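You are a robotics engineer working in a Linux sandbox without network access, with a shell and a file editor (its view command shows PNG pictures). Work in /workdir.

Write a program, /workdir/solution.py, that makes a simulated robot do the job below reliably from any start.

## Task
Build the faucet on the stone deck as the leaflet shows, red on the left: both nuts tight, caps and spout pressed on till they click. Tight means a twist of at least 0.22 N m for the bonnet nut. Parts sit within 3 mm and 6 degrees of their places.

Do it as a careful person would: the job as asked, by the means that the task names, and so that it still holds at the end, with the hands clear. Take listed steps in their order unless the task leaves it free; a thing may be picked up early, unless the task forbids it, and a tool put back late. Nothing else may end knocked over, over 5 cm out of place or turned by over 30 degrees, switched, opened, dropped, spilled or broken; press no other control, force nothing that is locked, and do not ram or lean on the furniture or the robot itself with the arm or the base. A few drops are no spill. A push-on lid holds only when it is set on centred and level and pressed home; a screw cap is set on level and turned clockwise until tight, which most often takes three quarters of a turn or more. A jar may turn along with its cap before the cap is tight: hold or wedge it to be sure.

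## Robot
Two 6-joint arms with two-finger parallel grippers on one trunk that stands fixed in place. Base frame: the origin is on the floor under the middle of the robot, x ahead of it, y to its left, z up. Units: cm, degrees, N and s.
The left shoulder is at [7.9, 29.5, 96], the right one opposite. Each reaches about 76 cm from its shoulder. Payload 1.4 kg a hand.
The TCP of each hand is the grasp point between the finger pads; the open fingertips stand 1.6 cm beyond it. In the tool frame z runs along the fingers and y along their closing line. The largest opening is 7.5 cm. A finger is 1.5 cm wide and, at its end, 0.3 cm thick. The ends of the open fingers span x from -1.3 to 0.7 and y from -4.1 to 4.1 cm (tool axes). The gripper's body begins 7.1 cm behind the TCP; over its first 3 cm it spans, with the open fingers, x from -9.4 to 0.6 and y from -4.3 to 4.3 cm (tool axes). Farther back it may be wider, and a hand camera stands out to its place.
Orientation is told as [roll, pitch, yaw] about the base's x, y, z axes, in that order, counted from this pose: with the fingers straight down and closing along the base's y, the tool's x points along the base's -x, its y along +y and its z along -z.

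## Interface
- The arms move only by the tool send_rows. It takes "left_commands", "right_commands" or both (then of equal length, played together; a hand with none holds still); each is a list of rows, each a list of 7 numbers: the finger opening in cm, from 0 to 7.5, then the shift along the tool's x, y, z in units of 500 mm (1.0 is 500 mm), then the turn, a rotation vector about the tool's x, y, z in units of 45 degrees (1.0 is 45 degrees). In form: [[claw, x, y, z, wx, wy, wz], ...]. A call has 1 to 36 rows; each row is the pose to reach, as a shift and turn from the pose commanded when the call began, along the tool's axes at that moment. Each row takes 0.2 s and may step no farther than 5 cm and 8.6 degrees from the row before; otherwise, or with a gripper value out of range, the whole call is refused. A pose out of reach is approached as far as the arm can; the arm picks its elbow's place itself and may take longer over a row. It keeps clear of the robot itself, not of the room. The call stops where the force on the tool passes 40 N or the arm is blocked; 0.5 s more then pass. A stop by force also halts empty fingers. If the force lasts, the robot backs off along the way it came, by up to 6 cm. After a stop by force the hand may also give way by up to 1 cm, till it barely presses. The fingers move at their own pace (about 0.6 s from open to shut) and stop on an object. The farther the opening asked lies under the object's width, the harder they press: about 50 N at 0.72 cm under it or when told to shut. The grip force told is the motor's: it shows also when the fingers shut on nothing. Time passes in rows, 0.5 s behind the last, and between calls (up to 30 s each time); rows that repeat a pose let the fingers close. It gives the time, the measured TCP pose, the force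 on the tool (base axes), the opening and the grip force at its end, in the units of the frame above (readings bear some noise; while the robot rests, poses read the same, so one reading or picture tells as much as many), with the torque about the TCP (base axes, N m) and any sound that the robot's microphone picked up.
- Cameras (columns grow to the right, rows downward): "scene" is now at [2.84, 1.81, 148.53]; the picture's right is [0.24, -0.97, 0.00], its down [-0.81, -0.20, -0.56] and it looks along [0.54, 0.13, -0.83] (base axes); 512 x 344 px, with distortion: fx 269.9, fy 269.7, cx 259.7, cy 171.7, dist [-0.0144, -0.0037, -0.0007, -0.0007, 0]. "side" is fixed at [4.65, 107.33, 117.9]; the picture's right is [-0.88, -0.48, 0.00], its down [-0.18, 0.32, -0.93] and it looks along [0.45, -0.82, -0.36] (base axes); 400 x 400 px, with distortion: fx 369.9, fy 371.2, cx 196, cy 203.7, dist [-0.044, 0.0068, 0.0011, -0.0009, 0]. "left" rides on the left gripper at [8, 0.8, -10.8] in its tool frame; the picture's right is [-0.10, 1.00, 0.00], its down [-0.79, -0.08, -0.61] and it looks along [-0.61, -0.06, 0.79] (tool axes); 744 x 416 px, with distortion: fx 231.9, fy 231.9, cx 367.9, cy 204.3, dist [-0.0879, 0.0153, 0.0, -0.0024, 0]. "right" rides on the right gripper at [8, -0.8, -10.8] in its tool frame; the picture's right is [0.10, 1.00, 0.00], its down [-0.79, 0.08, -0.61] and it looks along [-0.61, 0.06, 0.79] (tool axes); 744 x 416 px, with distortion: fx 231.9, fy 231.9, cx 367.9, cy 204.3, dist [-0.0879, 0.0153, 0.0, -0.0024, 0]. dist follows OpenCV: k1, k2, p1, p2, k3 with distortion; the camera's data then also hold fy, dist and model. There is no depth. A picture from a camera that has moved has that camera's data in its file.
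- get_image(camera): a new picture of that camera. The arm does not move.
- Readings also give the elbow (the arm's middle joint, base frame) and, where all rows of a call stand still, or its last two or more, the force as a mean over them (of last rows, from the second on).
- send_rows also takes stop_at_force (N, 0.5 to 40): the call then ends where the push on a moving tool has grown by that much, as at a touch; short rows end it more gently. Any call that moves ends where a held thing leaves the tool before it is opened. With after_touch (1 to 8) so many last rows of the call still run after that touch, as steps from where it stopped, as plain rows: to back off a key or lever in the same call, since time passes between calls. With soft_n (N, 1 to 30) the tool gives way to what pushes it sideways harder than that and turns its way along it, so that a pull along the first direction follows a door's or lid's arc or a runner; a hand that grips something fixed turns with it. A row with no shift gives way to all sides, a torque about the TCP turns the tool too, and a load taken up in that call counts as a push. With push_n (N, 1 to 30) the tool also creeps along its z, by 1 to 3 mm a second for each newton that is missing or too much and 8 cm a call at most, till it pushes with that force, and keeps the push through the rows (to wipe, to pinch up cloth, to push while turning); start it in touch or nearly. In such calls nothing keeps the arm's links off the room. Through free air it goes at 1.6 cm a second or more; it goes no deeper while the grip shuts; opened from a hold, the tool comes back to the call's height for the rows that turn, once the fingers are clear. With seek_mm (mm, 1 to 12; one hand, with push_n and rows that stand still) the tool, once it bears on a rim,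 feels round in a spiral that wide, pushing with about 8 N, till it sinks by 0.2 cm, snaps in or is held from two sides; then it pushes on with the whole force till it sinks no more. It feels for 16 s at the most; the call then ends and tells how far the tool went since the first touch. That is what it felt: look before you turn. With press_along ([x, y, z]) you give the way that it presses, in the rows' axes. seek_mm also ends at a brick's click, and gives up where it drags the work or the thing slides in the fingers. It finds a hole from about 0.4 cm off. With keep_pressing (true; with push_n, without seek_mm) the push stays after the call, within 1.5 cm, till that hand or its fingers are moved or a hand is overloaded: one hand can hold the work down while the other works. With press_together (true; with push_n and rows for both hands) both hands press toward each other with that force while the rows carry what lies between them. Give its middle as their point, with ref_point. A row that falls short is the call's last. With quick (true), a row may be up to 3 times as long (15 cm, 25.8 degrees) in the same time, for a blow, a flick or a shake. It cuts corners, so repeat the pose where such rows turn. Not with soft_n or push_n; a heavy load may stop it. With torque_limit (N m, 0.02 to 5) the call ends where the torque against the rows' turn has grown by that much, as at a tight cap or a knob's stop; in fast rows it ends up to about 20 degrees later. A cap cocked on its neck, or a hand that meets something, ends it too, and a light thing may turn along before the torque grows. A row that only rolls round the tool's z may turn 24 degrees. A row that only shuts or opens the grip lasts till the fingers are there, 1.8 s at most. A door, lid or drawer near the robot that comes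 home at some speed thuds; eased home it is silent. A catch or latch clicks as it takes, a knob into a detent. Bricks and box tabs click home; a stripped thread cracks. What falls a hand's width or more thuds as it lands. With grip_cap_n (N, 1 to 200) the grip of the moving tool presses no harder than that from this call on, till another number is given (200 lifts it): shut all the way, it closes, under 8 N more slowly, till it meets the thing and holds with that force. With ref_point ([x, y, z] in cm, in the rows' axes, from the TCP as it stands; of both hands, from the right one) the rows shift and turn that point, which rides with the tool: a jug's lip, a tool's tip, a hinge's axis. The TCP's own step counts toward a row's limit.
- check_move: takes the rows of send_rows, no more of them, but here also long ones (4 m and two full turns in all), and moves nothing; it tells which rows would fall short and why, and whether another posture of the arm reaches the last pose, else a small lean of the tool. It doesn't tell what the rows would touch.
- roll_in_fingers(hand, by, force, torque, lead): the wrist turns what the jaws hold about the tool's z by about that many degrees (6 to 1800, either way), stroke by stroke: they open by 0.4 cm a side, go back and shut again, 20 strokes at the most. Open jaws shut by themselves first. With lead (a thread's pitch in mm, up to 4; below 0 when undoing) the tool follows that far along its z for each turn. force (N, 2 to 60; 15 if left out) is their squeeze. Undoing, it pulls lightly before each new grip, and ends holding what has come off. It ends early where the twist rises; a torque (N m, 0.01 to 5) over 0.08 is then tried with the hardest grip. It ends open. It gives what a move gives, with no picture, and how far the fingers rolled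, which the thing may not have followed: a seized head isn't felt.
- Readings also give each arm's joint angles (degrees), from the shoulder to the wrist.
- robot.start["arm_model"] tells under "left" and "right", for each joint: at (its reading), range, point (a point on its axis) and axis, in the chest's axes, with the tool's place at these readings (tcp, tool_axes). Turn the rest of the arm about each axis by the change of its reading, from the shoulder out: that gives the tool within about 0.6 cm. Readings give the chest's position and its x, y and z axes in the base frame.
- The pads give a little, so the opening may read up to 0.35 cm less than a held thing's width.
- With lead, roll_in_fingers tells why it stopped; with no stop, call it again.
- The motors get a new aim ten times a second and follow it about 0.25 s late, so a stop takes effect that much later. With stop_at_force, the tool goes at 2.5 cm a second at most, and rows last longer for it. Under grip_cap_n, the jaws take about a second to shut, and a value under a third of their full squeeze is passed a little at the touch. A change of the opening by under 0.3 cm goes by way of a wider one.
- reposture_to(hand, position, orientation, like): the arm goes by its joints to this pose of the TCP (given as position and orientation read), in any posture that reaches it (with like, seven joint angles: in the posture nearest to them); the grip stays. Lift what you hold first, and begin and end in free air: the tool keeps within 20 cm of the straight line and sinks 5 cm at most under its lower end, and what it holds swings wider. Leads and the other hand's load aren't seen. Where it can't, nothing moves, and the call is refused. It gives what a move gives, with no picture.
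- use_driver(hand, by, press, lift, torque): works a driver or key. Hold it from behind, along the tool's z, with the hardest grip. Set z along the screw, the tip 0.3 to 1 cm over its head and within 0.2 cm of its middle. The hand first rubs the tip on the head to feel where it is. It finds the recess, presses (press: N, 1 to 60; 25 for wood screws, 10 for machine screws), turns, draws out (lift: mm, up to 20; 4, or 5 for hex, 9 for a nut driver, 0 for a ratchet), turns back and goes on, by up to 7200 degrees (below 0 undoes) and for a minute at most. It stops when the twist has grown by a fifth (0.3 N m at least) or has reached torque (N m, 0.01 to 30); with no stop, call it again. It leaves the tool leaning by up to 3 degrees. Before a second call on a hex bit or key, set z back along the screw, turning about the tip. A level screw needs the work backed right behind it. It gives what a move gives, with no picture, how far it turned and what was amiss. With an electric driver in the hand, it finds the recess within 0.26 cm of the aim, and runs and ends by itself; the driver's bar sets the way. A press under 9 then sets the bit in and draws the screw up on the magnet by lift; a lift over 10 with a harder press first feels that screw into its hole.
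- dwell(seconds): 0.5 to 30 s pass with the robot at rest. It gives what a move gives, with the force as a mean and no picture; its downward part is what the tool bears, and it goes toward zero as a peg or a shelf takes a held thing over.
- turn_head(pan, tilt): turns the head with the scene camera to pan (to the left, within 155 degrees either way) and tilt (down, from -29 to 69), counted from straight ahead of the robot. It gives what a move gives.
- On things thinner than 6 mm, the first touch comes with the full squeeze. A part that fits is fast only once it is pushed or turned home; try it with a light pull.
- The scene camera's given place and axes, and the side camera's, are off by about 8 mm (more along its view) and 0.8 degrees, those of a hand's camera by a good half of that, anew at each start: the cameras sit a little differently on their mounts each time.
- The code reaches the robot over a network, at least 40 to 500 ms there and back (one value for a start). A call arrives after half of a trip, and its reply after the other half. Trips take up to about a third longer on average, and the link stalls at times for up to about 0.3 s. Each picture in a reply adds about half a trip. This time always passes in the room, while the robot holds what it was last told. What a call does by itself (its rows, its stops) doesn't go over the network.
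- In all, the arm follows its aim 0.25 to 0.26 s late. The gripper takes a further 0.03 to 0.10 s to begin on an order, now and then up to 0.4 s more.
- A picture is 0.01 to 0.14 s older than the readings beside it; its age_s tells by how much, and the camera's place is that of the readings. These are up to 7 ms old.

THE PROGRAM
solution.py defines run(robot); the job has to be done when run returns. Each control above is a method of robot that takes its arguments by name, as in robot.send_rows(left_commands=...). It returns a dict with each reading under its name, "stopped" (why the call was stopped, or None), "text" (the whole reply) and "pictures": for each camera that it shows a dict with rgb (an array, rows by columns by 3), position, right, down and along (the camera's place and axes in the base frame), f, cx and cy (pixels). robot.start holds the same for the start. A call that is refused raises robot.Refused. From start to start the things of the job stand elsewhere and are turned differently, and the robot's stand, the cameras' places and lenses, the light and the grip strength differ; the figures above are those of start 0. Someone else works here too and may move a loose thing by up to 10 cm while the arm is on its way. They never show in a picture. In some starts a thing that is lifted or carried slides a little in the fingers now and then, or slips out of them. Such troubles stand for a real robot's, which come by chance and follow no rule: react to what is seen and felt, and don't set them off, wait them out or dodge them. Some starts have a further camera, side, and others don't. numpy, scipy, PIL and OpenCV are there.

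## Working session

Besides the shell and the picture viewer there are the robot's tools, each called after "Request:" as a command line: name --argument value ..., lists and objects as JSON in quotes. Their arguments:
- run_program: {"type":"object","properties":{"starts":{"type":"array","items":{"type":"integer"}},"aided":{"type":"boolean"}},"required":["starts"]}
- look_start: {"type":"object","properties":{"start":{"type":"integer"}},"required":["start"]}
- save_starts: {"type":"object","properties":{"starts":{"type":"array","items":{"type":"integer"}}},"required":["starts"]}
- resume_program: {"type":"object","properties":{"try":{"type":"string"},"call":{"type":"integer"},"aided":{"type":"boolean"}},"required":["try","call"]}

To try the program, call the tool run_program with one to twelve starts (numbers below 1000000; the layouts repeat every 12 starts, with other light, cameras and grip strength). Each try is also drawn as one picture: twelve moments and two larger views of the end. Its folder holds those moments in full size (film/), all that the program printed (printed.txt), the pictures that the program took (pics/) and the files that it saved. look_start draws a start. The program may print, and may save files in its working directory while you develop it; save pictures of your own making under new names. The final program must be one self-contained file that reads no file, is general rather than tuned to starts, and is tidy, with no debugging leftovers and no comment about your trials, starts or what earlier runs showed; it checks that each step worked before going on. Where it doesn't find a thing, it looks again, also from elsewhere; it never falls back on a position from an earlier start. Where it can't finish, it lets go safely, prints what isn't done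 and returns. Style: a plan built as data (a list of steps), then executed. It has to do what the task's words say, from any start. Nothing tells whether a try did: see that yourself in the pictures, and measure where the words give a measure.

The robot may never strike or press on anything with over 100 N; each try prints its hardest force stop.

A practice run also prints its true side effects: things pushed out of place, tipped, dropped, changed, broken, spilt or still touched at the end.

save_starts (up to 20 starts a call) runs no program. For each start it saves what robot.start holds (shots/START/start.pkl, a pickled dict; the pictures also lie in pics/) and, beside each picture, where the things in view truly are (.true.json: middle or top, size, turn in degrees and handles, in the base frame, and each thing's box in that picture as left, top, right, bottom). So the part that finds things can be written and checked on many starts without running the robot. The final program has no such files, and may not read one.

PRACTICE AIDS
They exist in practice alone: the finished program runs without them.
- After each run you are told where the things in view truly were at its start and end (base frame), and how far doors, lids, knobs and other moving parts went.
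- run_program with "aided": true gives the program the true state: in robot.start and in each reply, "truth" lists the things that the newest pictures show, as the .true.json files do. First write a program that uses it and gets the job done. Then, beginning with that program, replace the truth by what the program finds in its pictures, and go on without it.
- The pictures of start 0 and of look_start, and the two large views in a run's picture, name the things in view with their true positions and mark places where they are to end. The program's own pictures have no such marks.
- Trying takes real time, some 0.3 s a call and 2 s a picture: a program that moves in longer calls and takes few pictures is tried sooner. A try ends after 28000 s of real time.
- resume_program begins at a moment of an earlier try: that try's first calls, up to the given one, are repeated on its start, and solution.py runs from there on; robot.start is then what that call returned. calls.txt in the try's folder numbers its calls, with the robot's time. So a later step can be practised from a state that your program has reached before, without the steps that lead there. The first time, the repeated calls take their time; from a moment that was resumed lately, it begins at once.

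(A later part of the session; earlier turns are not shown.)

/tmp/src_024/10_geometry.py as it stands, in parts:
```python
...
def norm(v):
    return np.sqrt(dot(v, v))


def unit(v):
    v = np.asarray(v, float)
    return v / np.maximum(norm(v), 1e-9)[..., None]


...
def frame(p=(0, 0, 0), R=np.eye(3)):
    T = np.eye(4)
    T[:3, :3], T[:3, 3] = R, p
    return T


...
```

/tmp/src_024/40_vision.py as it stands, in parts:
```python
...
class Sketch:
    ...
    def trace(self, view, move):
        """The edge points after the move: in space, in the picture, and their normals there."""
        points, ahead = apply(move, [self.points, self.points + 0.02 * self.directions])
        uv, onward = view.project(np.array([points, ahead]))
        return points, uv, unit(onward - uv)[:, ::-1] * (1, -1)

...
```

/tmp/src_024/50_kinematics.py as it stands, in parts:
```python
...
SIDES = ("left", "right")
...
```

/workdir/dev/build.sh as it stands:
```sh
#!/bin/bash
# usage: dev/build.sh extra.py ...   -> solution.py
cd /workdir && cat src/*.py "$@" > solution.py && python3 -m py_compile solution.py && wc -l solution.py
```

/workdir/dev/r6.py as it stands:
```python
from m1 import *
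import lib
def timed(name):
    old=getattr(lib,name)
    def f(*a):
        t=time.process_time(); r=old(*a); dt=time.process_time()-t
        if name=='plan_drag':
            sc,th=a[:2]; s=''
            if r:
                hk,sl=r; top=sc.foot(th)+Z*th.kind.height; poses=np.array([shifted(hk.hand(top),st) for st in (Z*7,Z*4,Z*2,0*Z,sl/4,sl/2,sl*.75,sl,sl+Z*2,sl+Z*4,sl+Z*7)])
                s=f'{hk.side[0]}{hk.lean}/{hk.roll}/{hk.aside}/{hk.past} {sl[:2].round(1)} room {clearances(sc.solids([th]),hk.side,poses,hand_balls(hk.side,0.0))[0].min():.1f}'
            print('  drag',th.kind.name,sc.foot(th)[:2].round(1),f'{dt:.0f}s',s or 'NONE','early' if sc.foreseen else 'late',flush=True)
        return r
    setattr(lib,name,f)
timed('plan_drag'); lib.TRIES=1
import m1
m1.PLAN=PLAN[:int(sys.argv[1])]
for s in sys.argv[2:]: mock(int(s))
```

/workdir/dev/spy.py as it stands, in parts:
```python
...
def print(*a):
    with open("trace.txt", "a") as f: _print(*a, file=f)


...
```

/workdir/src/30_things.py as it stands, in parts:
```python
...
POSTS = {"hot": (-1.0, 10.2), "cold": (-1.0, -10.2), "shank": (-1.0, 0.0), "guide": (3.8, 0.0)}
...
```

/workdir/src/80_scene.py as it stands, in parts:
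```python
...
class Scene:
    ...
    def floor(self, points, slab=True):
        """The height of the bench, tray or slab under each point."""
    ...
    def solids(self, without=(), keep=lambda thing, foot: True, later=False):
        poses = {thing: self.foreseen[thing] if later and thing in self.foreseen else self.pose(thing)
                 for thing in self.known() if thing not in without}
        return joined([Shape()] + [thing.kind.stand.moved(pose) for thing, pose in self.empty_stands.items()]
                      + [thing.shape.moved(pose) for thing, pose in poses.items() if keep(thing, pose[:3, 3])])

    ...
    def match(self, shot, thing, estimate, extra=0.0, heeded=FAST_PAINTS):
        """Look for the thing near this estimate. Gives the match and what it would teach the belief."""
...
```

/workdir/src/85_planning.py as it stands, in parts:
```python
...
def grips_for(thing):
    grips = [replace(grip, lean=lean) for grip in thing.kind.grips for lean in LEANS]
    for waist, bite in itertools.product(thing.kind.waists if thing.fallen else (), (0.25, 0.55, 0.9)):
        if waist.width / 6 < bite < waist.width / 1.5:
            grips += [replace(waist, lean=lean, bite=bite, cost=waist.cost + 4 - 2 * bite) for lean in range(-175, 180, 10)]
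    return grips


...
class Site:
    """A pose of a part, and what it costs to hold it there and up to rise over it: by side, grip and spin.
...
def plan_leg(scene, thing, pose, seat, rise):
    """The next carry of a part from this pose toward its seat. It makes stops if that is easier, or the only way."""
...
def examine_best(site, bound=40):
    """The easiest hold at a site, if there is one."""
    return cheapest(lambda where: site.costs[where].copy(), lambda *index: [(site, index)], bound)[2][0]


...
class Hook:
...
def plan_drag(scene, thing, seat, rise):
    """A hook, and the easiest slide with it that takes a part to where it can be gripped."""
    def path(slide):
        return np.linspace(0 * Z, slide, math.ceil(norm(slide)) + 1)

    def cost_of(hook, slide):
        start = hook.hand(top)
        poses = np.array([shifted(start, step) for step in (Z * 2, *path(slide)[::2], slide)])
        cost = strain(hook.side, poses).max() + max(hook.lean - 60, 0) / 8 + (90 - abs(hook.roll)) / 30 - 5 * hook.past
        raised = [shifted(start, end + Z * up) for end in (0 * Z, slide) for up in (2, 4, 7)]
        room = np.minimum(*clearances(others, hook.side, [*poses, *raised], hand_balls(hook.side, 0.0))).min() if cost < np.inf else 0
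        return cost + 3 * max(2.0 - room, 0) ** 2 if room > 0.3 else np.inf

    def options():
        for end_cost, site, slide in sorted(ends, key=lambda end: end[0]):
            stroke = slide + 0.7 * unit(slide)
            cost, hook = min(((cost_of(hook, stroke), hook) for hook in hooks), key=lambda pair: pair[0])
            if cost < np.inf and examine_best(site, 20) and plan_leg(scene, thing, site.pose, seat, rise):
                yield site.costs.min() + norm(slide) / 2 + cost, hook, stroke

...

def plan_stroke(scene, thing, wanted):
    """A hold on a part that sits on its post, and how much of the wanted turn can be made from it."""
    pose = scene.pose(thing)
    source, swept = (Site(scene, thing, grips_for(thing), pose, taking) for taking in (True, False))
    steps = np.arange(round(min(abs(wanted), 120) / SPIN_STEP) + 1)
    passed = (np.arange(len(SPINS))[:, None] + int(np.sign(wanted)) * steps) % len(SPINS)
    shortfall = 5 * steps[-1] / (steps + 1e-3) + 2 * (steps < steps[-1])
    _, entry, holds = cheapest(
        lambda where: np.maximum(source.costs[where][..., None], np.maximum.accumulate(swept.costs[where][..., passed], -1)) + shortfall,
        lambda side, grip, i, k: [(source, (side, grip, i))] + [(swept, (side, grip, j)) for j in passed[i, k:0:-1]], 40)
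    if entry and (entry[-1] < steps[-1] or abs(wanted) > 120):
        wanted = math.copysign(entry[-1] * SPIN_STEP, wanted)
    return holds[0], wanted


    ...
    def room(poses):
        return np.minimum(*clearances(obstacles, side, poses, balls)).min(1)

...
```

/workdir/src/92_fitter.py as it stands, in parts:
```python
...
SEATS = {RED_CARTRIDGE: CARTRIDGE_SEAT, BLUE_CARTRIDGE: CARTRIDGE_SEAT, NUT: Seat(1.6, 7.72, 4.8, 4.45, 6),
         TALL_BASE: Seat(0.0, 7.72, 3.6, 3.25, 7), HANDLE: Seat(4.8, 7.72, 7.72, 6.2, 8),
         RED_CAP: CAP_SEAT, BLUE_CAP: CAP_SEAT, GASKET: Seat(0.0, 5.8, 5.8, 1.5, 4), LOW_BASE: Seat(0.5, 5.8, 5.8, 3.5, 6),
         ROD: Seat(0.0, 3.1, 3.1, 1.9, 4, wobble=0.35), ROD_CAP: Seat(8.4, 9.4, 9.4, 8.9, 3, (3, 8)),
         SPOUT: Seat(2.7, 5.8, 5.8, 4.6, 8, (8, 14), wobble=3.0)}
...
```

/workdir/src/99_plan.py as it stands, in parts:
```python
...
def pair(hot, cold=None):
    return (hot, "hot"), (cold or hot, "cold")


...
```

```bash
cd /workdir && python3 - <<'EOF'
s=open('src/85_planning.py').read()
a=s.index('    def options():'); b=s.index('def plan_stroke')
s=s[:a]+'''    def effort(site, slide):
        return site.costs.min() + norm(slide) / 2

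    foot, grips = scene.foot(thing), grips_for(thing)
    others = scene.solids([thing], lambda other, place: norm(place - foot) < 45)
    top, least_room = foot + Z * thing.kind.height, min(thing.kind.radius, scene.room(foot, others) - 0.1)
    choices = itertools.product(SIDES, (38, 45, 50, 55, 61, 65, 69, 74), (90, -90, 50, -50), range(-28, 29, 7), (0.4, 0.0, -0.6, -1.2))
    hooks = sorted(((cost_of(hook, 0 * Z), hook) for hook in itertools.starmap(Hook, choices)), key=lambda pair: pair[0])[:80]
    ends, best, least = [], None, 50
    for x, y in itertools.product((*np.arange(-0.5, -3, -0.5), *range(-3, -16, -2)), range(-24, 25, 2)) if hooks[0][0] < least else ():
        slide = np.array([x, y, 0.0])
        if norm(slide) > 2 and not np.ptp(scene.floor(foot + path(slide))) and scene.room(foot + path(slide), others).min() > least_room:
            ends.append((Site(scene, thing, grips, frame(foot + slide), True), slide))
    for site, slide in sorted(ends, key=lambda end: effort(*end)):
        stroke = slide + 0.7 * unit(slide)
        cost, hook = min(((cost_of(hook, stroke), hook) for at_rest, hook in hooks if at_rest + effort(site, slide) < least),
                         key=lambda pair: pair[0], default=(np.inf, None))
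        if examine_best(site, min(least - cost - norm(slide) / 2, 20)) and plan_leg(scene, thing, site.pose, seat, rise):
            best, least = (hook, stroke), cost + effort(site, slide)
    return best


'''+s[b:]
s=s.replace('"""A hook, and the easiest slide with it that takes a part to where it can be gripped."""','"""A hook, and the easiest stroke with it that takes a part to where it can be gripped. None if there is none."""')
open('src/85_planning.py','w').write(s)
EOF
cd dev; (timeout 550 python3 r6.py 2 47 13 25 37 17 18 19 20 21 22 > /tmp/m_a.txt 2>&1 &); timeout 550 python3 r6.py 2 23 35 59 71 > /tmp/m_b.txt 2>&1; sleep 20; cat /tmp/m_a.txt /tmp/m_b.txt | cut -c1-200
```

```text
  drag tall base [71.4 11.3] 114s l45/-90/-7/0.4 [-0.5 18.7] room 1.2 early
  drag low base [78.6 49.3] 10s NONE early
47 11 calls 37 pics 2 t 135 cpu 129 minspare 1.93 tb drag l45/-90/0.4 [-1. 19.]
  drag tall base [77.1 -8.1] 12s r61/90/-21/0.4 [-2.3 -4.6] room 1.1 early
13 1 calls 35 pics 2 t 124 cpu 17 minspare 1.42 tb drag r61/90/0.4 [-2. -5.]
  drag tall base [76.1 -9.5] 9s r61/90/-14/0.4 [-2.5 -2.5] room 1.4 early
25 1 calls 35 pics 2 t 121 cpu 14 minspare 2.13 tb drag r61/90/0.4 [-2. -2.]
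  drag tall base [77.  -5.7] 10s r65/90/-14/0.4 [-3.  -2.4] room 1.0 early
37 1 calls 36 pics 2 t 125 cpu 14 minspare 1.65 tb drag r65/90/0.4 [-3. -2.]
17 5 calls 25 pics 0 t 99 cpu 3 minspare 2.13 
18 6 calls 25 pics 0 t 98 cpu 3 minspare 2.13 
19 7 calls 25 pics 0 t 97 cpu 3 minspare 2.13 
20 8 calls 25 pics 0 t 98 cpu 4 minspare 2.13 
21 9 calls 25 pics 0 t 98 cpu 3 minspare 2.13 
22 10 calls 25 pics 0 t 98 cpu 5 minspare 2.13 
  drag tall base [72.1 10.7] 58s l45/-90/-7/0.4 [-0.5 20.7] room 0.9 early
  drag low base [79.3 49. ] 5s l61/-90/7/-1.2 [ -3.2 -12.7] room 0.3 early
  drag low base [76.2 36.3] 4s NONE early
23 11 calls 45 pics 4 t 157 cpu 72 minspare 1.25 tb drag l45/-90/0.4 [-1. 21.]; lb drag l61/-90/-1.2 [ -3. -13.]
  drag tall base [70.3 15.2] 104s l38/-90/-7/0.4 [-0.5 12.7] room 1.6 early
  drag low base [75.6 53.4] 3s l55/-90/14/0.4 [ -3.2 -10.7] room 1.6 early
35 11 calls 45 pics 4 t 157 cpu 114 minspare 1.15 tb drag l38/-90/0.4 [-1. 13.]; lb drag l55/-90/0.4 [ -3. -11.]
  drag tall base [70.5 14.4] 132s l38/-90/-7/0.4 [-0.5 12.7] room 1.5 early
  drag low base [76.5 52.6] 8s l61/90/-21/0.4 [ -2.7 -10.7] room 0.8 early
59 11 calls 49 pics 4 t 170 cpu 145 minspare 1.39 tb drag l38/-90/0.4 [-1. 13.]; lb drag l61/90/0.4 [ -3. -11.]
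  drag tall base [71.1 13.8] 117s l45/50/-28/0.4 [-0.5 14.7] room 0.7 early
  drag low base [77.3 52. ] 7s l61/-90/14/0.4 [ -3.2 -10.7] room 0.6 early
71 11 calls 48 pics 4 t 168 cpu 130 minspare 1.14 tb drag l45/50/0.4 [-1. 15.]; lb drag l61/-90/0.4 [ -3. -11.]
```

```bash
cd /workdir && dev/build.sh dev/spy.py
```

```text
2520 solution.py
```

Request:
run_program --starts '[42,43,44,45,46,47]' --aided true

```text
start 42: the program ran to its end; ended at 1227 s after 668 calls; force stops 0; side effects: none; picture: runs/026_start42/film.png
truly, at the start (base frame, cm): faucet deck middle [53.8, 8.1, 80.2], turned -92.0 degrees; red cartridge middle [32.0, 48.6, 78.3], turned 73.0 degrees; tall handle base middle [33.1, 17.4, 76.3], turned 135.0 degrees; cross handle middle [58.2, 30.8, 75.6], turned -152.0 degrees; blue cartridge middle [58.0, -24.6, 78.3], turned 41.0 degrees; tall handle base middle [34.3, -19.7, 76.7], turned -10.0 degrees; cross handle middle [33.4, 6.3, 75.1], turned -66.0 degrees; spout gasket middle [55.0, 43.5, 75.5], turned -90.0 degrees; low spout base middle [40.3, 45.6, 75.4], turned 10.0 degrees; lift rod middle [40.9, -32.4, 79.1], turned -91.0 degrees; bonnet nut middle [45.0, 37.0, 75.3], turned 37.0 degrees; red index cap middle [39.1, 55.3, 74.8], turned -152.0 degrees; bonnet nut middle [51.2, -22.3, 75.3], turned -138.0 degrees; blue index cap middle [44.8, -26.2, 75.1], turned 102.0 degrees; gooseneck spout middle [52.8, -32.1, 81.4], turned -91.0 degrees; white rod cap middle [47.8, -41.6, 75.1], turned -178.0 degrees
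truly, at the end (base frame, cm): faucet deck middle [53.8, 8.1, 80.2], turned -92.0 degrees; red cartridge middle [53.2, 18.3, 84.5], turned 23.0 degrees; tall handle base middle [53.2, 18.2, 82.9], turned 128.0 degrees; cross handle middle [53.1, 18.2, 86.5], turned -92.0 degrees; blue cartridge middle [52.5, -2.0, 84.5], turned 65.0 degrees; tall handle base middle [52.5, -2.0, 82.9], turned 36.0 degrees; cross handle middle [52.6, -2.1, 86.5], turned -91.0 degrees; spout gasket middle [52.9, 8.1, 80.8], turned -116.0 degrees; low spout base middle [52.9, 8.1, 82.1], turned -47.0 degrees; lift rod middle [57.6, 8.0, 85.3], turned -88.0 degrees; bonnet nut middle [53.2, 18.3, 82.7], turned -9.0 degrees; red index cap middle [53.2, 18.3, 88.4], turned 157.0 degrees; bonnet nut middle [52.5, -2.0, 82.7], turned -128.0 degrees; blue index cap middle [52.5, -2.0, 88.4], turned 129.0 degrees; gooseneck spout middle [48.7, 8.3, 90.3], turned -92.0 degrees; white rod cap middle [57.6, 7.9, 90.1], turned -136.0 degrees
END [] calls 668 t 1227.3 cpu 98

start 43: the program ran to its end; ended at 1467 s after 734 calls; force stops 0; side effects: none; picture: runs/026_start43/film.png
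truly, at the start (base frame, cm): faucet deck middle [55.9, 13.1, 80.2], turned -92.0 degrees; red cartridge middle [32.6, 27.2, 77.9], turned 116.0 degrees; tall handle base middle [50.1, 46.5, 76.7], turned -13.0 degrees; cross handle middle [43.0, 15.5, 75.1], turned -176.0 degrees; blue cartridge middle [75.9, -16.3, 77.9], turned 42.0 degrees; tall handle base middle [47.7, -41.2, 76.3], turned 93.0 degrees; cross handle middle [34.4, 20.3, 75.1], turned 0.0 degrees; spout gasket middle [59.6, 50.1, 75.5], turned -88.0 degrees; low spout base middle [37.9, 39.7, 75.4], turned -3.0 degrees; lift rod middle [44.9, -25.9, 79.1], turned -88.0 degrees; bonnet nut middle [50.9, 37.6, 75.3], turned 69.0 degrees; red index cap middle [38.5, 53.7, 75.1], turned 150.0 degrees; bonnet nut middle [52.4, -13.1, 75.3], turned -88.0 degrees; blue index cap middle [48.7, -19.3, 75.1], turned 117.0 degrees; gooseneck spout middle [56.7, -25.0, 81.4], turned -88.0 degrees; white rod cap middle [34.5, -24.9, 75.5], turned 14.0 degrees
truly, at the end (base frame, cm): faucet deck middle [55.9, 13.1, 80.2], turned -92.0 degrees; red cartridge middle [55.3, 23.3, 84.5], turned 108.0 degrees; tall handle base middle [55.3, 23.3, 82.9], turned -33.0 degrees; cross handle middle [54.6, 3.0, 86.5], turned 178.0 degrees; blue cartridge middle [54.5, 3.0, 84.5], turned 73.0 degrees; tall handle base middle [54.5, 2.9, 82.9], turned 152.0 degrees; cross handle middle [55.4, 23.3, 86.5], turned -2.0 degrees; spout gasket middle [54.9, 13.1, 80.8], turned -118.0 degrees; low spout base middle [54.9, 13.1, 82.1], turned -17.0 degrees; lift rod middle [58.7, 12.6, 80.9], turned 22.0 degrees; bonnet nut middle [55.3, 23.3, 82.7], turned 2.0 degrees; red index cap middle [55.3, 23.3, 88.4], turned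 60.0 degrees; bonnet nut middle [54.5, 3.0, 82.7], turned -85.0 degrees; blue index cap middle [54.5, 3.0, 88.4], turned 145.0 degrees; gooseneck spout middle [50.8, 13.3, 90.3], turned -92.0 degrees; white rod cap middle [61.4, 11.9, 81.5], turned 51.0 degrees
END [33] calls 734 t 1466.6 cpu 138

start 44: the program ran to its end; ended at 1520 s after 758 calls; force stops 0; side effects: fa right tipped; picture: runs/026_start44/film.png
truly, at the start (base frame, cm): faucet deck middle [53.6, 10.4, 80.2], turned -94.0 degrees; red cartridge middle [42.6, 22.4, 77.9], turned 172.0 degrees; tall handle base middle [44.7, 34.0, 76.7], turned -18.0 degrees; cross handle middle [64.5, 39.1, 75.5], turned 160.0 degrees; blue cartridge middle [64.5, 4.4, 77.9], turned -29.0 degrees; tall handle base middle [35.3, -28.1, 76.7], turned 158.0 degrees; cross handle middle [34.7, 2.8, 75.1], turned -162.0 degrees; spout gasket middle [60.0, 48.5, 75.5], turned -90.0 degrees; low spout base middle [40.1, 58.8, 75.1], turned 58.0 degrees; lift rod middle [43.6, -26.9, 79.1], turned -92.0 degrees; bonnet nut middle [56.1, 35.1, 75.3], turned 147.0 degrees; red index cap middle [35.9, 48.2, 75.1], turned -166.0 degrees; bonnet nut middle [53.8, -11.7, 75.3], turned -94.0 degrees; blue index cap middle [44.8, -23.2, 75.1], turned 54.0 degrees; gooseneck spout middle [55.4, -26.7, 81.4], turned -92.0 degrees; white rod cap middle [36.0, -36.9, 75.1], turned -6.0 degrees
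truly, at the end (base frame, cm): faucet deck middle [53.6, 10.4, 80.2], turned -94.0 degrees; red cartridge middle [53.3, 20.6, 84.5], turned 176.0 degrees; tall handle base middle [53.4, 20.6, 82.9], turned -38.0 degrees; cross handle middle [53.3, 20.6, 86.5], turned 176.0 degrees; blue cartridge middle [52.0, 0.3, 84.5], turned -54.0 degrees; tall handle base middle [52.0, 0.4, 82.9], turned 140.0 degrees; cross handle middle [52.0, 0.3, 86.5], turned -95.0 degrees; spout gasket middle [52.7, 10.5, 80.8], turned -120.0 degrees; low spout base middle [52.7, 10.4, 82.1], turned -9.0 degrees; lift rod middle [67.5, 19.3, 74.3], turned -144.0 degrees; bonnet nut middle [53.3, 20.6, 82.7], turned 92.0 degrees; red index cap middle [53.3, 20.6, 88.4], turned -177.0 degrees; blue index cap middle [52.0, 0.3, 88.4], turned 138.0 degrees; gooseneck spout middle [39.3, -21.0, 80.5], turned -67.0 degrees; white rod cap middle [57.3, 10.1, 84.7], turned 103.0 degrees; blue valve tray middle [50.0, 43.0, 74.9], turned -90.0 degrees
END [31, 33, 34] calls 758 t 1519.5 cpu 186

start 45: the program ran to its end; ended at 1551 s after 709 calls; force stops 0; side effects: none; picture: runs/026_start45/film.png
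truly, at the start (base frame, cm): faucet deck middle [66.1, 6.7, 80.2], turned -85.0 degrees; red cartridge middle [51.5, 15.7, 77.9], turned -14.0 degrees; tall handle base middle [48.7, 7.5, 76.3], turned -118.0 degrees; cross handle middle [47.7, 24.5, 75.1], turned -105.0 degrees; blue cartridge middle [45.3, -29.1, 77.9], turned 76.0 degrees; tall handle base middle [53.4, -44.1, 76.3], turned -72.0 degrees; cross handle middle [45.9, -12.7, 75.2], turned 45.0 degrees; spout gasket middle [69.0, 46.4, 75.5], turned -93.0 degrees; low spout base middle [55.0, 32.9, 75.4], turned -1.0 degrees; lift rod middle [58.0, -32.5, 79.1], turned -89.0 degrees; bonnet nut middle [62.6, 31.6, 75.3], turned 179.0 degrees; red index cap middle [53.5, 44.4, 75.1], turned 43.0 degrees; bonnet nut middle [61.2, -22.7, 75.3], turned 168.0 degrees; blue index cap middle [50.9, -28.9, 75.1], turned -89.0 degrees; gooseneck spout middle [69.8, -31.8, 81.4], turned -89.0 degrees; white rod cap middle [45.6, -44.5, 75.1], turned 151.0 degrees
truly, at the end (base frame, cm): faucet deck middle [66.2, 6.7, 80.2], turned -85.0 degrees; red cartridge middle [64.4, 16.7, 84.5], turned 0.0 degrees; tall handle base middle [64.4, 16.7, 82.9], turned -102.0 degrees; cross handle middle [64.5, 16.7, 86.5], turned -86.0 degrees; blue cartridge middle [66.1, -3.5, 84.5], turned 128.0 degrees; tall handle base middle [66.0, -3.5, 82.9], turned -25.0 degrees; cross handle middle [66.1, -3.6, 86.5], turned 5.0 degrees; spout gasket middle [65.2, 6.6, 80.8], turned -119.0 degrees; low spout base middle [65.2, 6.5, 82.1], turned -75.0 degrees; lift rod middle [69.8, 7.0, 85.4], turned -54.0 degrees; bonnet nut middle [64.4, 16.7, 82.7], turned 148.0 degrees; red index cap middle [64.4, 16.7, 88.4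], turned 18.0 degrees; bonnet nut middle [66.0, -3.5, 82.7], turned 133.0 degrees; blue index cap middle [66.1, -3.5, 88.4], turned -61.0 degrees; gooseneck spout middle [61.1, 6.2, 90.3], turned -85.0 degrees; white rod cap middle [69.7, 7.0, 90.1], turned 161.0 degrees
END [] calls 709 t 1550.3 cpu 99

start 46: the program ran to its end; ended at 1351 s after 670 calls; force stops 0; side effects: none; picture: runs/026_start46/film.png
truly, at the start (base frame, cm): faucet deck middle [52.5, 17.6, 80.2], turned -85.0 degrees; red cartridge middle [50.1, 63.2, 77.9], turned 125.0 degrees; tall handle base middle [36.9, 28.0, 76.3], turned 0.0 degrees; cross handle middle [63.6, 45.7, 75.3], turned 30.0 degrees; blue cartridge middle [29.3, -33.2, 77.9], turned -51.0 degrees; tall handle base middle [35.8, 18.8, 76.3], turned 9.0 degrees; cross handle middle [33.1, 5.7, 75.1], turned -53.0 degrees; spout gasket middle [55.0, 53.5, 75.5], turned -90.0 degrees; low spout base middle [39.1, 53.9, 75.4], turned 12.0 degrees; lift rod middle [40.5, -22.5, 79.1], turned -90.0 degrees; bonnet nut middle [45.6, 39.4, 75.3], turned -75.0 degrees; red index cap middle [32.3, 63.7, 74.8], turned -54.0 degrees; bonnet nut middle [47.4, -13.1, 75.3], turned -7.0 degrees; blue index cap middle [42.0, -18.9, 75.1], turned 76.0 degrees; gooseneck spout middle [52.3, -22.0, 81.4], turned -90.0 degrees; white rod cap middle [44.1, -32.5, 75.1], turned 162.0 degrees
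truly, at the end (base frame, cm): faucet deck middle [52.5, 17.6, 80.2], turned -85.0 degrees; red cartridge middle [50.6, 27.6, 84.5], turned 81.0 degrees; tall handle base middle [50.7, 27.7, 82.9], turned -2.0 degrees; cross handle middle [50.6, 27.6, 86.5], turned 6.0 degrees; blue cartridge middle [52.5, 7.4, 84.5], turned -5.0 degrees; tall handle base middle [52.5, 7.3, 82.9], turned 26.0 degrees; cross handle middle [52.4, 7.4, 86.5], turned 5.0 degrees; spout gasket middle [51.5, 17.5, 80.8], turned -117.0 degrees; low spout base middle [51.6, 17.5, 82.1], turned -29.0 degrees; lift rod middle [56.2, 18.0, 85.3], turned -51.0 degrees; bonnet nut middle [50.6, 27.6, 82.7], turned -154.0 degrees; red index cap middle [50.6, 27.6, 88.4], turned -107.0 degrees; bonnet nut middle [52.4, 7.4, 82.7], turned -5.0 degrees; blue index cap middle [52.5, 7.4, 88.4], turned 109.0 degrees; gooseneck spout middle [47.4, 17.0, 90.3], turned -84.0 degrees; white rod cap middle [56.2, 18.0, 90.1], turned -106.0 degrees
END [] calls 670 t 1351.3 cpu 106

start 47: the program ran to its end; ended at 1577 s after 802 calls; force stops 0; side effects: none; picture: runs/026_start47/film.png
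truly, at the start (base frame, cm): faucet deck middle [56.9, 15.2, 80.2], turned -93.0 degrees; red cartridge middle [41.9, 19.5, 77.9], turned -143.0 degrees; tall handle base middle [50.1, 50.8, 76.7], turned 142.0 degrees; cross handle middle [40.0, 30.7, 75.1], turned -29.0 degrees; blue cartridge middle [50.3, -33.2, 77.9], turned -138.0 degrees; tall handle base middle [71.2, 13.6, 76.3], turned -104.0 degrees; cross handle middle [43.2, 11.9, 75.1], turned 92.0 degrees; spout gasket middle [65.0, 53.5, 75.5], turned -90.0 degrees; low spout base middle [77.1, 51.8, 75.1], turned -6.0 degrees; lift rod middle [50.5, -22.5, 79.1], turned -90.0 degrees; bonnet nut middle [61.8, 40.6, 75.3], turned 120.0 degrees; red index cap middle [42.6, 43.7, 75.1], turned -37.0 degrees; bonnet nut middle [59.0, -6.6, 75.3], turned 41.0 degrees; blue index cap middle [52.4, -15.6, 75.1], turned -112.0 degrees; gooseneck spout middle [62.3, -22.0, 81.4], turned -90.0 degrees; white rod cap middle [38.0, -21.7, 75.1], turned 36.0 degrees
truly, at the end (base frame, cm): faucet deck middle [56.9, 15.2, 80.2], turned -93.0 degrees; red cartridge middle [56.5, 25.4, 84.5], turned -127.0 degrees; tall handle base middle [56.5, 25.4, 82.9], turned 110.0 degrees; cross handle middle [56.5, 25.4, 86.5], turned -4.0 degrees; blue cartridge middle [55.3, 5.1, 84.5], turned -103.0 degrees; tall handle base middle [55.2, 5.2, 82.9], turned -89.0 degrees; cross handle middle [55.3, 5.2, 86.5], turned 87.0 degrees; spout gasket middle [56.0, 15.3, 80.8], turned -126.0 degrees; low spout base middle [56.0, 15.3, 82.1], turned -19.0 degrees; lift rod middle [60.7, 15.0, 85.3], turned -56.0 degrees; bonnet nut middle [56.5, 25.4, 82.7], turned 89.0 degrees; red index cap middle [56.5, 25.4, 88.4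], turned -60.0 degrees; blue index cap middle [55.3, 5.1, 88.4], turned -81.0 degrees; gooseneck spout middle [51.8, 15.5, 90.3], turned -93.0 degrees; white rod cap middle [60.7, 15.0, 90.1], turned 93.0 degrees; blue valve tray middle [55.1, 48.0, 74.9], turned -90.0 degrees
END [] calls 802 t 1576.9 cpu 298
```

```bash
cd /workdir; for s in 42 45 46 47; do echo == $s; grep -E "^(fit|press_home|tighten|square|inspect|find_all|draw|stand_clear|FAILED|CLICKED|END|Traceback|  searched|  drag|  set_down)" runs/026_start$s/trace.txt | cut -c1-200; done; awk '/^STEP 30 /{p=1} /^STEP 34 /{p=0} p' runs/026_start43/trace.txt | cut -c1-200 | head -70
```

```text
== 42
fit red cartridge hot: the red cartridge does not go on
CLICKED ['hot', 'cold', 'shank', 'guide']
END [] calls 668 t 1227.3 cpu 98
== 45
  set_down at [62.  -1.5 80.6] tilt 0 right lean 49 tip 0.75 off -27 spare 4.4
fit spout shank: the spout has moved
press_home spout shank: the left hand fell short
CLICKED ['hot', 'cold', 'shank', 'guide']
END [] calls 709 t 1550.3 cpu 99
== 46
  set_down at [32.  -1.5 74. ] tilt 0 right lean 12 tip 0.75 off -3 spare 15.6
CLICKED ['hot', 'cold', 'shank', 'guide']
END [] calls 670 t 1351.3 cpu 106
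== 47
  drag tall base at [70.04 15.12 73.91] Hook(side='left', lean=38, roll=-90, aside=-7, past=0.4) [-0.53 12.7   0.  ]
  searched[29] tall base: truth [([50.1, 50.8, 76.7], 0), ([72.1, 25.3, 76.3], 0)] (array([70.59, 26.97, 73.85]), '', 'err [-0.17  0.11  0.05] tilt 0/1')
  drag low base at [74.7  53.34 73.86] Hook(side='left', lean=55, roll=90, aside=-14, past=0.4) [-3.31 -6.63  0.  ]
  searched[47] low base: truth [([74.8, 46.3, 75.1], 0)] (array([72.65, 47.9 , 73.96]), '', 'err [-0.42  0.    0.07] tilt 0/0')
fit low base shank: the left arm would be stretched too far
fit low base shank: the fingers missed the low base
  searched[536] low base: truth [([78.9, 47.7, 75.1], 0)] (array([76.7 , 49.47, 73.78]), '', 'err [-0.55  0.19  0.1 ] tilt 0/0')
  drag low base at [76.7  49.47 73.78] Hook(side='left', lean=61, roll=-90, aside=14, past=0.4) [-3.31 -6.63  0.  ]
  searched[551] low base: truth [([76.5, 42.2, 75.1], 0)] (array([74.54, 43.8 , 73.86]), '', 'err [-0.45  0.09  0.12] tilt 0/0')
  drag low base at [74.54 43.8  73.86] Hook(side='left', lean=55, roll=-90, aside=14, past=0.4) [-2.49 -2.49  0.  ]
  searched[567] low base: truth [([75.0, 41.1, 75.1], 0)] (array([73.16, 42.64, 73.84]), '', 'err [-0.36  0.06  0.07] tilt 0/0')
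  set_down at [42.5  4.5 74. ] tilt 0 right lean 36 tip 0.75 off 2 spare 14.3
CLICKED ['hot', 'cold', 'shank', 'guide']
END [] calls 802 t 1576.9 cpu 298
STEP 30 fit lift rod guide call 526 t 1082.9 cpu 90
  approach lift rod at [ 43.8  -26.51  74.83] left lean 60 tip 4.5 off -1 spare 4.9
    look[530] t:F.13 lr:T.48/.51 err [ 0.25 -0.1   0.39] tilt 0/1
    look[532] lr:T.75 err [ 0.26 -0.11  0.39] tilt 0/1
    crept in 5, miss [ 0.09 -0.    0.17]
    shut gap 0.46 force 59.2
    look[540] lr:T.39/.45 err [ 1.02 -0.56  0.16] tilt 1/21 deckpos [ -9.73 -39.46] foot -0.5
  insert left lean 60 tip 4.5 off 1 spare 16.2
    look[544] d:T.71/.72 lr:T.40/.39 err [ 0.9   0.02 -0.5 ] tilt 22/2 deckpos [ 2.62 -0.41] foot 7.1
    look[546] d:T.73/.74 lr:T.41/.43 err [ 1.    0.04 -0.45] tilt 21/2 deckpos [ 2.71 -0.11] foot 4.9
    crept in 4, miss [-0.03 -0.03  0.1 ]
    look[551] d:T.73/.73 lr:T.38/.42 err [ 1.01 -0.06 -0.53] tilt 21/1 deckpos [2.9 0.1] foot 4.0
    crept in 1, miss [-0.01 -0.03  0.04]
    press[553] 4  F [-1.8 -0.2  7.1] gap 0.46 foot [ 4.4  -0.01 -0.8 ]
    look[558] d:T.73/.75 lr:T.34 err [ 0.49 -0.04  0.05] tilt 20/0 deckpos [3.3  0.02] foot -0.1
STEP 31 press_home lift rod guide call 558 t 1136.3 cpu 92
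STEP 32 fit white rod cap guide call 558 t 1136.3 cpu 92
  approach white rod cap at [ 33.55 -25.92  74.49] left lean 49 tip 0.75 off 0 spare 7.1
    look[562] t:T.70 t:F.05 wrc:T.31/.32 err [ 0.38 -0.34  0.12] tilt 0/1
    look[564] wrc:T.32/.32 err [ 0.37 -0.26  0.17] tilt 0/1
    crept in 4, miss [ 0.01  0.04 -0.03]
    shut gap 1.62 force 58.9
    look[571] wrc:T.34/.35 err [0.23 0.08 0.43] tilt 11/1 deckpos [-19.84 -39.32] foot -2.8
  insert left lean 49 tip 0.75 off 1 spare 10.7
    look[574] lr:T.36 wrc:T.40/.42 err [-0.03  0.31 -0.07] tilt 10/1 deckpos [ 4.01 -0.16] foot 12.9
    look[576] d:F.40/.41 lr:T.41 wrc:T.43 err [ 0.08  0.24 -0.1 ] tilt 9/2 deckpos [3.7  0.03] foot 10.7
    crept in 3, miss [ 0.01  0.01 -0.02]
    look[580] d:F.38/.39 lr:T.37 wrc:T.44 err [ 0.08  0.11 -0.18] tilt 9/2 deckpos [ 3.71 -0.17] foot 9.5
    crept in 1, miss [ 0.02 -0.01  0.05]
    press[582] 3  F [-1.9  0.1  1. ] gap 1.62 foot [ 3.87 -0.09  6.39]
    align[583] 3 rise 0.00 [-0.06  0.12][-2. -1.  0.] -> [-0.   0.   3.4 -0.3  0.1 -0.1] F [ 0.1 -0.8  3.2]
    align[584] 3 rise 0.00 [ 0.16 -0.04][ 1.  3. -0.] -> [-0.3  0.1  4.5  0.5  1.3 -0.1] F [-8.1  2.9 -0.2]
    align[585] 3 rise 0.00 [-0.53 -0.01][ 2. -1. -0.] -> [ 0.   0.1  5.4  1.7 -1.  -0. ] F [-2.2  1.2  9.4]
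    align[586] 3 rise 0.00 [0.15 0.54][-3.  1.  0.] -> [ 0.   0.2  5.4 -1.5  0.6  0.4] F [ 1.1 -0.7  5.8]
    align[587] 3 rise 0.00 [-0.33  0.02][-0. -3.  0.] -> [-0.1  0.1  5.3  0.9 -0.3  0.4] F [ 1.2 -0.2  5.5]
    align[588] 8 rise 0.00 [0.05 0.02][2. 2. 0.] -> [-0.1  0.2  5.5  1.2  1.3  0.3] F [-9.7  2.4  8.6]
    align[589] 8 rise 0.00 [0.15 0.07][2. 4. 0.] -> [-0.3  0.1  5.5  0.3  1.2 -0.4] F [-9.7  2.8  8.3]
    align[590] 8 rise 0.00 [-0.51 -0.08][ 2. -1. -0.] -> [-0.3  0.2  5.5  0.8  0.5 -0.2] F [ 1.6 -0.6  8.7]
    align[591] 8 rise 0.00 [-0.14  0.61][-4.  2. -0.] -> [-0.3  0.1  5.5 -0.8  1.5  0.6] F [ 1.2 -2.1  8.7]
    align[592] 8 rise 0.00 [-0.62 -0.  ][ 1. -2.  1.] -> [-0.3  0.1  5.5  1.1  0.7  0.4] F [ 0.1  0.1 10.2]
    look[597] d:T.76 lr:F.16 wrc:T.21 err [-1.74  1.06  8.54] tilt 86/1 deckpos [ 5.54 -1.01] foot -0.2
STEP 33 press_home white rod cap guide call 597 t 1199.6 cpu 94
  approach white rod cap at [59.09 12.2  88.74] left lean 52 tip 0.75 off 0 spare 12.4
    look[599] tb:T.50 ch:T.36/.36 bic:T.74 lr:F.06 wrc:F.09 err [-1.74  1.06  8.54] tilt 86/1 deckpos [ 5.54 -1.01] foot -0.2
    look[601] wrc:T.19 err [-1.73  1.04  8.54] tilt 86/1 deckpos [ 5.54 -1.01] foot -0.2
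    crept in 8, miss [-0.08  0.06 -0.03]
    shut gap 0.0 force 44.9
press_home white rod cap guide: the fingers missed the white rod cap
  approach white rod cap at [59.09 12.18 88.74] left lean 52 tip 0.75 off -1 spare 12.4
    look[614] tb:T.47 ch:T.40/.39 bic:T.76 lr:F.07 wrc:F.13 err [-1.73  1.03  8.54] tilt 86/1 deckpos [ 5.54 -1.01] foot -0.2
    look[616] wrc:F.16 err [-1.73  1.03  8.54] tilt 86/1 deckpos [ 5.54 -1.01] foot -0.2
    crept in 4, miss [-0.01 -0.03  0.04]
    shut gap 0.0 force 45.4
press_home white rod cap guide: the fingers missed the white rod cap
  searched[623] white rod cap: truth [([61.4, 11.9, 81.5], 86)] (array([59.61, 11.9 , 81.41]), '', 'err [-0.35 -0.05  0.18] tilt 86/87')
press_home white rod cap guide: the white rod cap is out of reach
  searched[627] white rod cap: truth [([61.4, 11.9, 81.5], 86)] (array([75.28, -5.6 , 75.17]), '', 'err [ 13.9  -16.09  -5.94] tilt 86/86')
press_home white rod cap guide: the white rod cap is out of reach
  searched[631] white rod cap: truth [([61.4, 11.9, 81.5], 86)] (array([58.41, -1.7 , 81.9 ]), '', 'err [ -2.18 -11.81   0.79] tilt 86/80')
  approach white rod cap at [58.41 -1.7  81.9 ] right lean 135 tip 1.4 bite 0.9 off 65 spare 2.3
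    look[639] d:T.66/.69 t:F.34 tb:T.34 ch:T.26/.26 bic:F.30 wrc:T.09/.24 err [ -0.79 -12.39   0.64] tilt 86/79
press_home white rod cap guide: the white rod cap has moved
  approach white rod cap at [59.79 -2.27 81.72] right lean 125 tip 1.4 bite 0.55 off 64 spare 3.1
    look[643] d:T.65/.63 t:T.49 tb:T.37 ch:T.28/.28 bic:F.30 wrc:F.18/.21 err [ -0.79 -12.39   0.65] tilt 86/79
press_home white rod cap guide: the white rod cap is not where it was
  searched[645] white rod cap: truth [([61.4, 11.9, 81.5], 86)] (array([60.02, 10.26, 80.61]), '', 'err [-0.66 -0.89  0.45] tilt 86/0')
  approach white rod cap at [60.02 10.26 80.61] left lean 30 tip 0.75 off -27 spare 2.7
    look[653] d:T.72/.74 t:T.86 tb:T.33 ch:T.33/.33 bic:T.55 lb:T.56 lr:F.09 wrc:F.18/.00 err [-0.66 -0.9   0.45] tilt 86/0
press_home white rod cap guide: the white rod cap is not where it was
  searched[655] white rod cap: truth [([61.4, 11.9, 81.5], 86)] (array([71.76,  5.31, 74.83]), '', 'err [10.97 -6.72 -6.29] tilt 86/89')
```

```bash
cd /workdir; awk '/^STEP 30 /{p=1} /^STEP 35 /{p=0} p' runs/026_start44/trace.txt | cut -c1-180 | head -56; for s in 42 45 46 47; do awk '/^STEP 30 /{p=1} /^STEP 31 /{p=0} p' runs/026_start$s/trace.txt | grep -E "approach|insert|look|press" | cut -c1-150; done
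```

```text
STEP 30 fit lift rod guide call 549 t 1070.0 cpu 94
  approach lift rod at [ 42.37 -26.87  74.78] left lean 60 tip 4.5 off -3 spare 5.4
    look[553] t:F.12 wrc:T.38/.37 lr:T.52/.51 err [-0.48  0.18  0.43] tilt 0/0
    look[555] lr:T.76 err [-0.46  0.18  0.41] tilt 0/0
    crept in 5, miss [ 0.08 -0.05  0.1 ]
    shut gap 0.47 force 55.8
    look[563] lr:T.41/.29 err [-0.28  0.15  0.37] tilt 0/1 deckpos [ -7.47 -37.91] foot -0.4
  insert left lean 60 tip 4.5 off 3 spare 17.9
    look[567] d:F.37/.38 lr:T.48/.51 err [-0.2   0.17 -0.15] tilt 0/2 deckpos [ 3.82 -0.13] foot 6.6
    look[569] d:T.79 lr:T.49/.47 err [-0.11  0.05 -0.01] tilt 1/1 deckpos [ 3.72 -0.14] foot 4.6
    crept in 3, miss [-0.01  0.04  0.03]
    look[573] d:T.83 lr:T.44/.46 err [-0.15  0.06  0.01] tilt 1/2 deckpos [ 4.03 -0.22] foot 3.4
    crept in 1, miss [-0.03  0.07  0.01]
    press[575] 4  F [-4.4  0.9  6. ] gap 0.47 foot [ 5.17  0.03 -0.07]
    look[580] d:F.40/.40 lr:F.16 err [-10.11  -9.17  11.01] tilt 90/0 deckpos [13.25  9.85] foot -6.7
STEP 31 press_home lift rod guide call 580 t 1120.2 cpu 96
  approach lift rod at [56.38 10.15 80.49] left lean 41 tip 4.5 off 3 spare 10.4
    look[582] d:F.38/.40 tb:T.47 ch:T.39/.39 bic:T.75 lr:F.05 err [-10.11  -9.17  11.01] tilt 90/0 deckpos [13.25  9.85] foot -6.7
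    look[584] lr:F.10 err [-10.11  -9.17  11.01] tilt 90/0 deckpos [13.25  9.85] foot -6.7
    crept in 4, miss [0.01 0.04 0.1 ]
    shut gap 0.0 force 43.3
press_home lift rod guide: the fingers missed the lift rod
  searched[591] lift rod: truth [([67.5, 19.3, 74.3], 90)] (array([43.48, -8.59, 74.54]), '', 'err [-27.82 -27.53   0.53] tilt 90/87')
  approach lift rod at [43.48 -8.59 74.54] left lean -35 tip 7.6 bite 0.25 off 43 spare 15.6
    look[598] d:T.68 t:T.80 tb:T.37 lr:T.52/.52 err [-27.73 -27.72   0.33] tilt 90/88
    look[600] lr:T.45/.50 err [-27.64 -27.8    0.21] tilt 90/87
    crept in 8, miss [-0.19  0.14 -0.22]
    press[609] 2  F [ 0.6 -1.4  6.2] gap 2.39 foot 
    shut gap 0.28 force 55.9
press_home lift rod guide: the left hand fell short
  insert left lean -35 tip 7.6 bite 0.25 off -117 spare 3.7
    [615] stopped in row 16 (left hand): the held thing left the tool; the commanded pose is now the measured one
press_home lift rod guide: the lift rod slipped out of the fingers
  searched[618] lift rod: truth [([67.5, 19.3, 74.3], 90)] (array([39.53,  9.25, 74.21]), '', 'err [-31.15 -11.99  -0.19] tilt 90/91')
press_home lift rod guide: the lift rod is out of reach
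  searched[622] lift rod: truth [([67.5, 19.3, 74.3], 90)] (array([45.18, 15.18, 74.25]), '', 'err [-20.82   0.61  -0.09] tilt 90/91')
press_home lift rod guide: the lift rod is out of reach
  searched[626] lift rod: truth [([67.5, 19.3, 74.3], 90)] (array([45.77, 21.78, 74.24]), '', 'err [-20.98  -2.15  -0.14] tilt 90/91')
press_home lift rod guide: the lift rod is out of reach
  searched[630] lift rod: truth [([67.5, 19.3, 74.3], 90)] (array([45.28, 17.48, 74.29]), '', 'err [-21.44  -6.46  -0.01] tilt 90/90')
press_home lift rod guide: the lift rod is out of reach
  searched[634] lift rod: truth [([67.5, 19.3, 74.3], 90)] (array([58.05, -3.37, 80.88]), '', 'err [-10.86 -18.65   6.66] tilt 90/91')
  approach lift rod at [58.05 -3.37 80.88] left lean -55 tip 7.6 bite 0.25 off -27 spare 5.4
    look[641] d:T.68/.70 t:F.14 tb:T.45 ch:T.37/.37 bic:T.50 lr:F.06/.08 err [-10.86 -18.65   6.66] tilt 90/91
press_home lift rod guide: the lift rod is not where it was
FAILED 31
STEP 32 fit white rod cap guide call 644 t 1260.4 cpu 130
  approach white rod cap at [ 35.   -36.72  74.17] right lean 52 tip 0.75 off -53 spare 31.4
    look[646] t:F.03 wrc:T.34/.36 err [-0.36  0.35  0.16] tilt 0/0
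    look[648] wrc:T.36/.38 err [-0.37  0.35  0.18] tilt 0/0
    crept in 4, miss [-0.03 -0.02 -0.03]
    shut gap 1.61 force 56.0
    look[655] wrc:T.42 err [-0.42  0.39  0.18] tilt 1/1 deckpos [-13.87 -48.28] foot -2.6
  insert right lean 52 tip 0.75 off 3 spare 3.9
    look[658] d:T.49/.47 wrc:T.40/.40 err [ 0.06  0.12 -0.1 ] tilt 3/1 deckpos [ 3.93 -0.23] foot 13.6
    look[660] d:F.24/.25 wrc:T.39/.37 err [ 0.15  0.07 -0.05] tilt 2/1 deckpos [ 3.73 -0.34] foot 11.0
  approach lift rod at [ 40.76 -32.05  74.79] right lean 52 tip 4.5 off 38 spare 30.7
    look[531] d:T.70 t:T.95 t:T.84 lr:T.50/.51 err [-0.05  0.15  0.4 ] tilt 0/0
    look[533] lr:T.82 err [-0.06  0.15  0.4 ] tilt 0/0
    look[541] lr:T.47/.52 err [-0.    0.02  0.41] tilt 0/1 deckpos [-11.48 -40.93] foot -0.0
  insert right lean 52 tip 4.5 off -1 spare 5.5
    look[545] d:T.42/.42 lr:T.52/.57 err [0.21 0.15 0.34] tilt 1/1 deckpos [ 3.41 -0.18] foot 6.3
    look[547] d:T.73/.74 lr:T.54/.54 err [0.25 0.19 0.42] tilt 1/2 deckpos [ 3.41 -0.18] foot 4.3
    look[552] d:T.72/.75 lr:T.49/.50 err [0.29 0.29 0.44] tilt 1/2 deckpos [ 3.6  -0.07] foot 2.9
    press[558] 4  F [-4.  -2.4  6.6] gap 0.47 foot [4.05 0.18 0.24]
    look[563] d:T.43/.43 lr:T.44 err [-0.09 -0.03 -0.01] tilt 0/1 deckpos [3.9  0.04] foot -0.0
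  approach lift rod at [ 55.58 -34.79  74.76] right lean 71 tip 6.5 off -1 spare 25.8
    look[543] d:T.49 t:T.95 lr:T.52/.50 err [ 0.24 -0.3   0.48] tilt 0/1
    look[545] lr:T.75 err [ 0.22 -0.3   0.48] tilt 0/1
    look[553] lr:T.48/.51 err [ 0.31 -0.58  0.88] tilt 0/0 deckpos [-11.58 -38.24] foot -0.3
  insert right lean 71 tip 6.5 off -4 spare 3.5
    look[557] lr:T.51/.54 err [0.35 0.42 0.38] tilt 1/2 deckpos [ 3.26 -0.59] foot 6.1
    look[559] d:T.70/.72 lr:T.49/.52 err [0.38 0.22 0.5 ] tilt 1/2 deckpos [ 3.27 -0.49] foot 3.1
    look[563] d:T.73/.72 lr:T.48/.51 err [0.38 0.26 0.52] tilt 1/0 deckpos [ 3.49 -0.31] foot 2.9
    press[565] 4  F [-12.7  -7.1   6.9] gap 0.47 foot [4.35 0.28 0.14]
    look[570] d:T.71/.72 lr:T.45 err [-0.    0.06  0.12] tilt 0/0 deckpos [ 3.81 -0.03] foot -0.0
  approach lift rod at [ 39.24 -23.51  74.65] left lean 56 tip 4.5 off -1 spare 8.7
    look[515] t:F.15 wrc:T.31/.32 lr:T.53/.54 err [-0.08 -0.08  0.41] tilt 0/1
    look[517] lr:T.82 err [-0.09 -0.07  0.41] tilt 0/1
    look[525] lr:T.40/.42 err [-0.05 -0.02  0.47] tilt 0/1 deckpos [-15.46 -39.  ] foot -0.3
  insert left lean 56 tip 4.5 off -4 spare 18.5
    look[529] d:F.36/.37 lr:T.61/.63 err [ 0.22  0.11 -0.05] tilt 0/2 deckpos [3.41 0.  ] foot 6.4
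    look[531] d:T.69/.69 lr:T.54/.53 err [ 0.25 -0.07  0.08] tilt 0/1 deckpos [3.32 0.11] foot 4.4
    look[536] d:T.64/.66 lr:T.51/.50 err [ 0.24 -0.1   0.09] tilt 0/2 deckpos [3.62 0.08] foot 3.2
    press[538] 4  F [-3.2  0.   3.1] gap 0.47 foot [ 4.08 -0.1   0.06]
    look[543] d:F.39/.39 lr:T.43 err [0.   0.04 0.09] tilt 0/0 deckpos [ 3.81 -0.03] foot -0.0
  approach lift rod at [ 50.45 -21.56  74.48] left lean 60 tip 4.5 off 3 spare 4.7
    look[609] t:F.29 lr:T.71 err [ 0.36  0.11 -0.01] tilt 0/0
    look[611] lr:T.80 err [ 0.38  0.11 -0.01] tilt 0/0
    look[618] lr:T.46/.50 err [0.32 0.07 0.28] tilt 0/0 deckpos [ -4.4  -38.38] foot -0.3
  insert left lean 60 tip 4.5 off 5 spare 16.6
    look[622] d:F.42/.42 lr:T.48/.52 err [-0.07  0.26 -0.29] tilt 1/2 deckpos [ 3.71 -0.11] foot 6.8
    look[624] d:T.73/.74 lr:T.48/.50 err [-0.02  0.   -0.07] tilt 0/1 deckpos [ 3.61 -0.01] foot 4.7
    look[628] d:T.77 lr:T.42/.41 err [ 0.01  0.01 -0.11] tilt 1/2 deckpos [ 3.91 -0.1 ] foot 3.4
    press[632] 4  F [-4.8  2.1  5.3] gap 0.48 foot [ 3.96 -0.05  2.63]
    press[633] 8 {'seek_mm': 4} F [-12.1   2.4   4.3] gap 0.48 foot [ 4.6  -0.15 -0.13]
    look[638] d:T.44/.46 lr:T.43 err [0.01 0.   0.05] tilt 0/1 deckpos [ 3.81 -0.  ] foot -0.0
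```

```bash
cd /workdir/dev; cat > r7.py <<'EOF'
from lib import *
import re,collections
D=collections.defaultdict(list)
for f in sorted(glob.glob('../runs/02[1-9]_start*/trace.txt')+glob.glob('../runs/03*_start*/trace.txt')):
    if int(f.split('/')[2][:3])<int(sys.argv[1]): continue
    L=open(f).read().split('\n'); step=None; ins=False
    for i,l in enumerate(L):
        m=re.match(r'STEP \d+ \w+ (.*) (hot|cold|shank|guide) call',l)
        if m: step=m.groups()
        if l.startswith('  insert'): ins=True
        if l.startswith(('  approach','  set_down','  drag')): ins=False
        m=re.match(r'    press\[(\d+)\] (\d+) (.*)F .* foot \[(.*)\]',l)
        if m and ins and not (L[i+1]+L[i+2]).count('seek_mm'):
            p=np.array(m[4].split(),float); kind=[k for k in SEATS if k.name==step[0]][0]
            D[step[0].split()[-1] if 'index' not in step[0] else 'icap'].append((norm(p[:2]-POSTS[step[1]]),p[2]-SEATS[kind].height,f.split('/')[2][1:].replace('_start',':')+('s' if 'seek' in m[3] else '')))
for k,v in D.items():
    a=np.array([x[:2] for x in v]); print(k,len(v),'lat med %.2f'%np.median(a[:,0]),[f'{x[0]:.2f}@{x[2]}' for x in sorted(v)[-4:]],'h med %.2f'%np.median(a[:,1]),[f'{x[1]:.2f}@{x[2]}' for x in sorted(v,key=lambda x:x[1])[:3]])
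EOF
python3 r7.py 21
```

```text
cartridge 43 lat med 0.33 ['0.62@21:14', '0.72@21:3', '0.80@26:42', '0.94@26:43'] h med -0.13 ['-0.46@26:42', '-0.45@21:14', '-0.45@24:39']
nut 42 lat med 0.19 ['0.49@21:1', '0.53@26:47', '0.65@21:4', '0.67@24:40'] h med -0.03 ['-0.38@26:47', '-0.37@24:41', '-0.20@21:7']
base 68 lat med 0.17 ['0.30@24:39', '0.33@21:11s', '0.33@21:14', '0.33@25:37'] h med -0.05 ['-0.57@22:3', '-0.28@26:45', '-0.26@25:37']
handle 41 lat med 0.17 ['0.35@26:45', '0.38@21:4', '0.64@24:41s', '1.29@24:38s'] h med -0.09 ['-0.39@26:45', '-0.24@26:45', '-0.21@26:42']
icap 72 lat med 0.24 ['1.69@21:1', '1.85@21:1', '1.91@21:1', '2.02@21:1'] h med -0.11 ['-0.92@21:1', '-0.88@21:1', '-0.72@21:1']
gasket 24 lat med 0.33 ['0.42@24:39', '0.44@21:1', '0.53@24:36', '0.57@21:3'] h med 0.44 ['0.19@24:40', '0.25@23:5', '0.31@26:44']
rod 23 lat med 0.33 ['0.70@21:8s', '0.81@26:47s', '1.14@21:11s', '1.37@26:44'] h med 0.00 ['-0.80@26:43', '-0.18@21:3', '-0.18@21:4']
cap 42 lat med 0.58 ['0.79@21:7', '0.88@21:3', '0.90@21:4', '0.98@21:3'] h med -0.25 ['-2.01@26:43', '-1.67@26:44', '-0.60@21:3']
spout 19 lat med 0.69 ['2.47@21:24', '2.55@21:24', '2.57@21:24', '3.48@21:3s'] h med -0.07 ['-0.94@21:3', '-0.31@21:3', '-0.31@21:3']
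```

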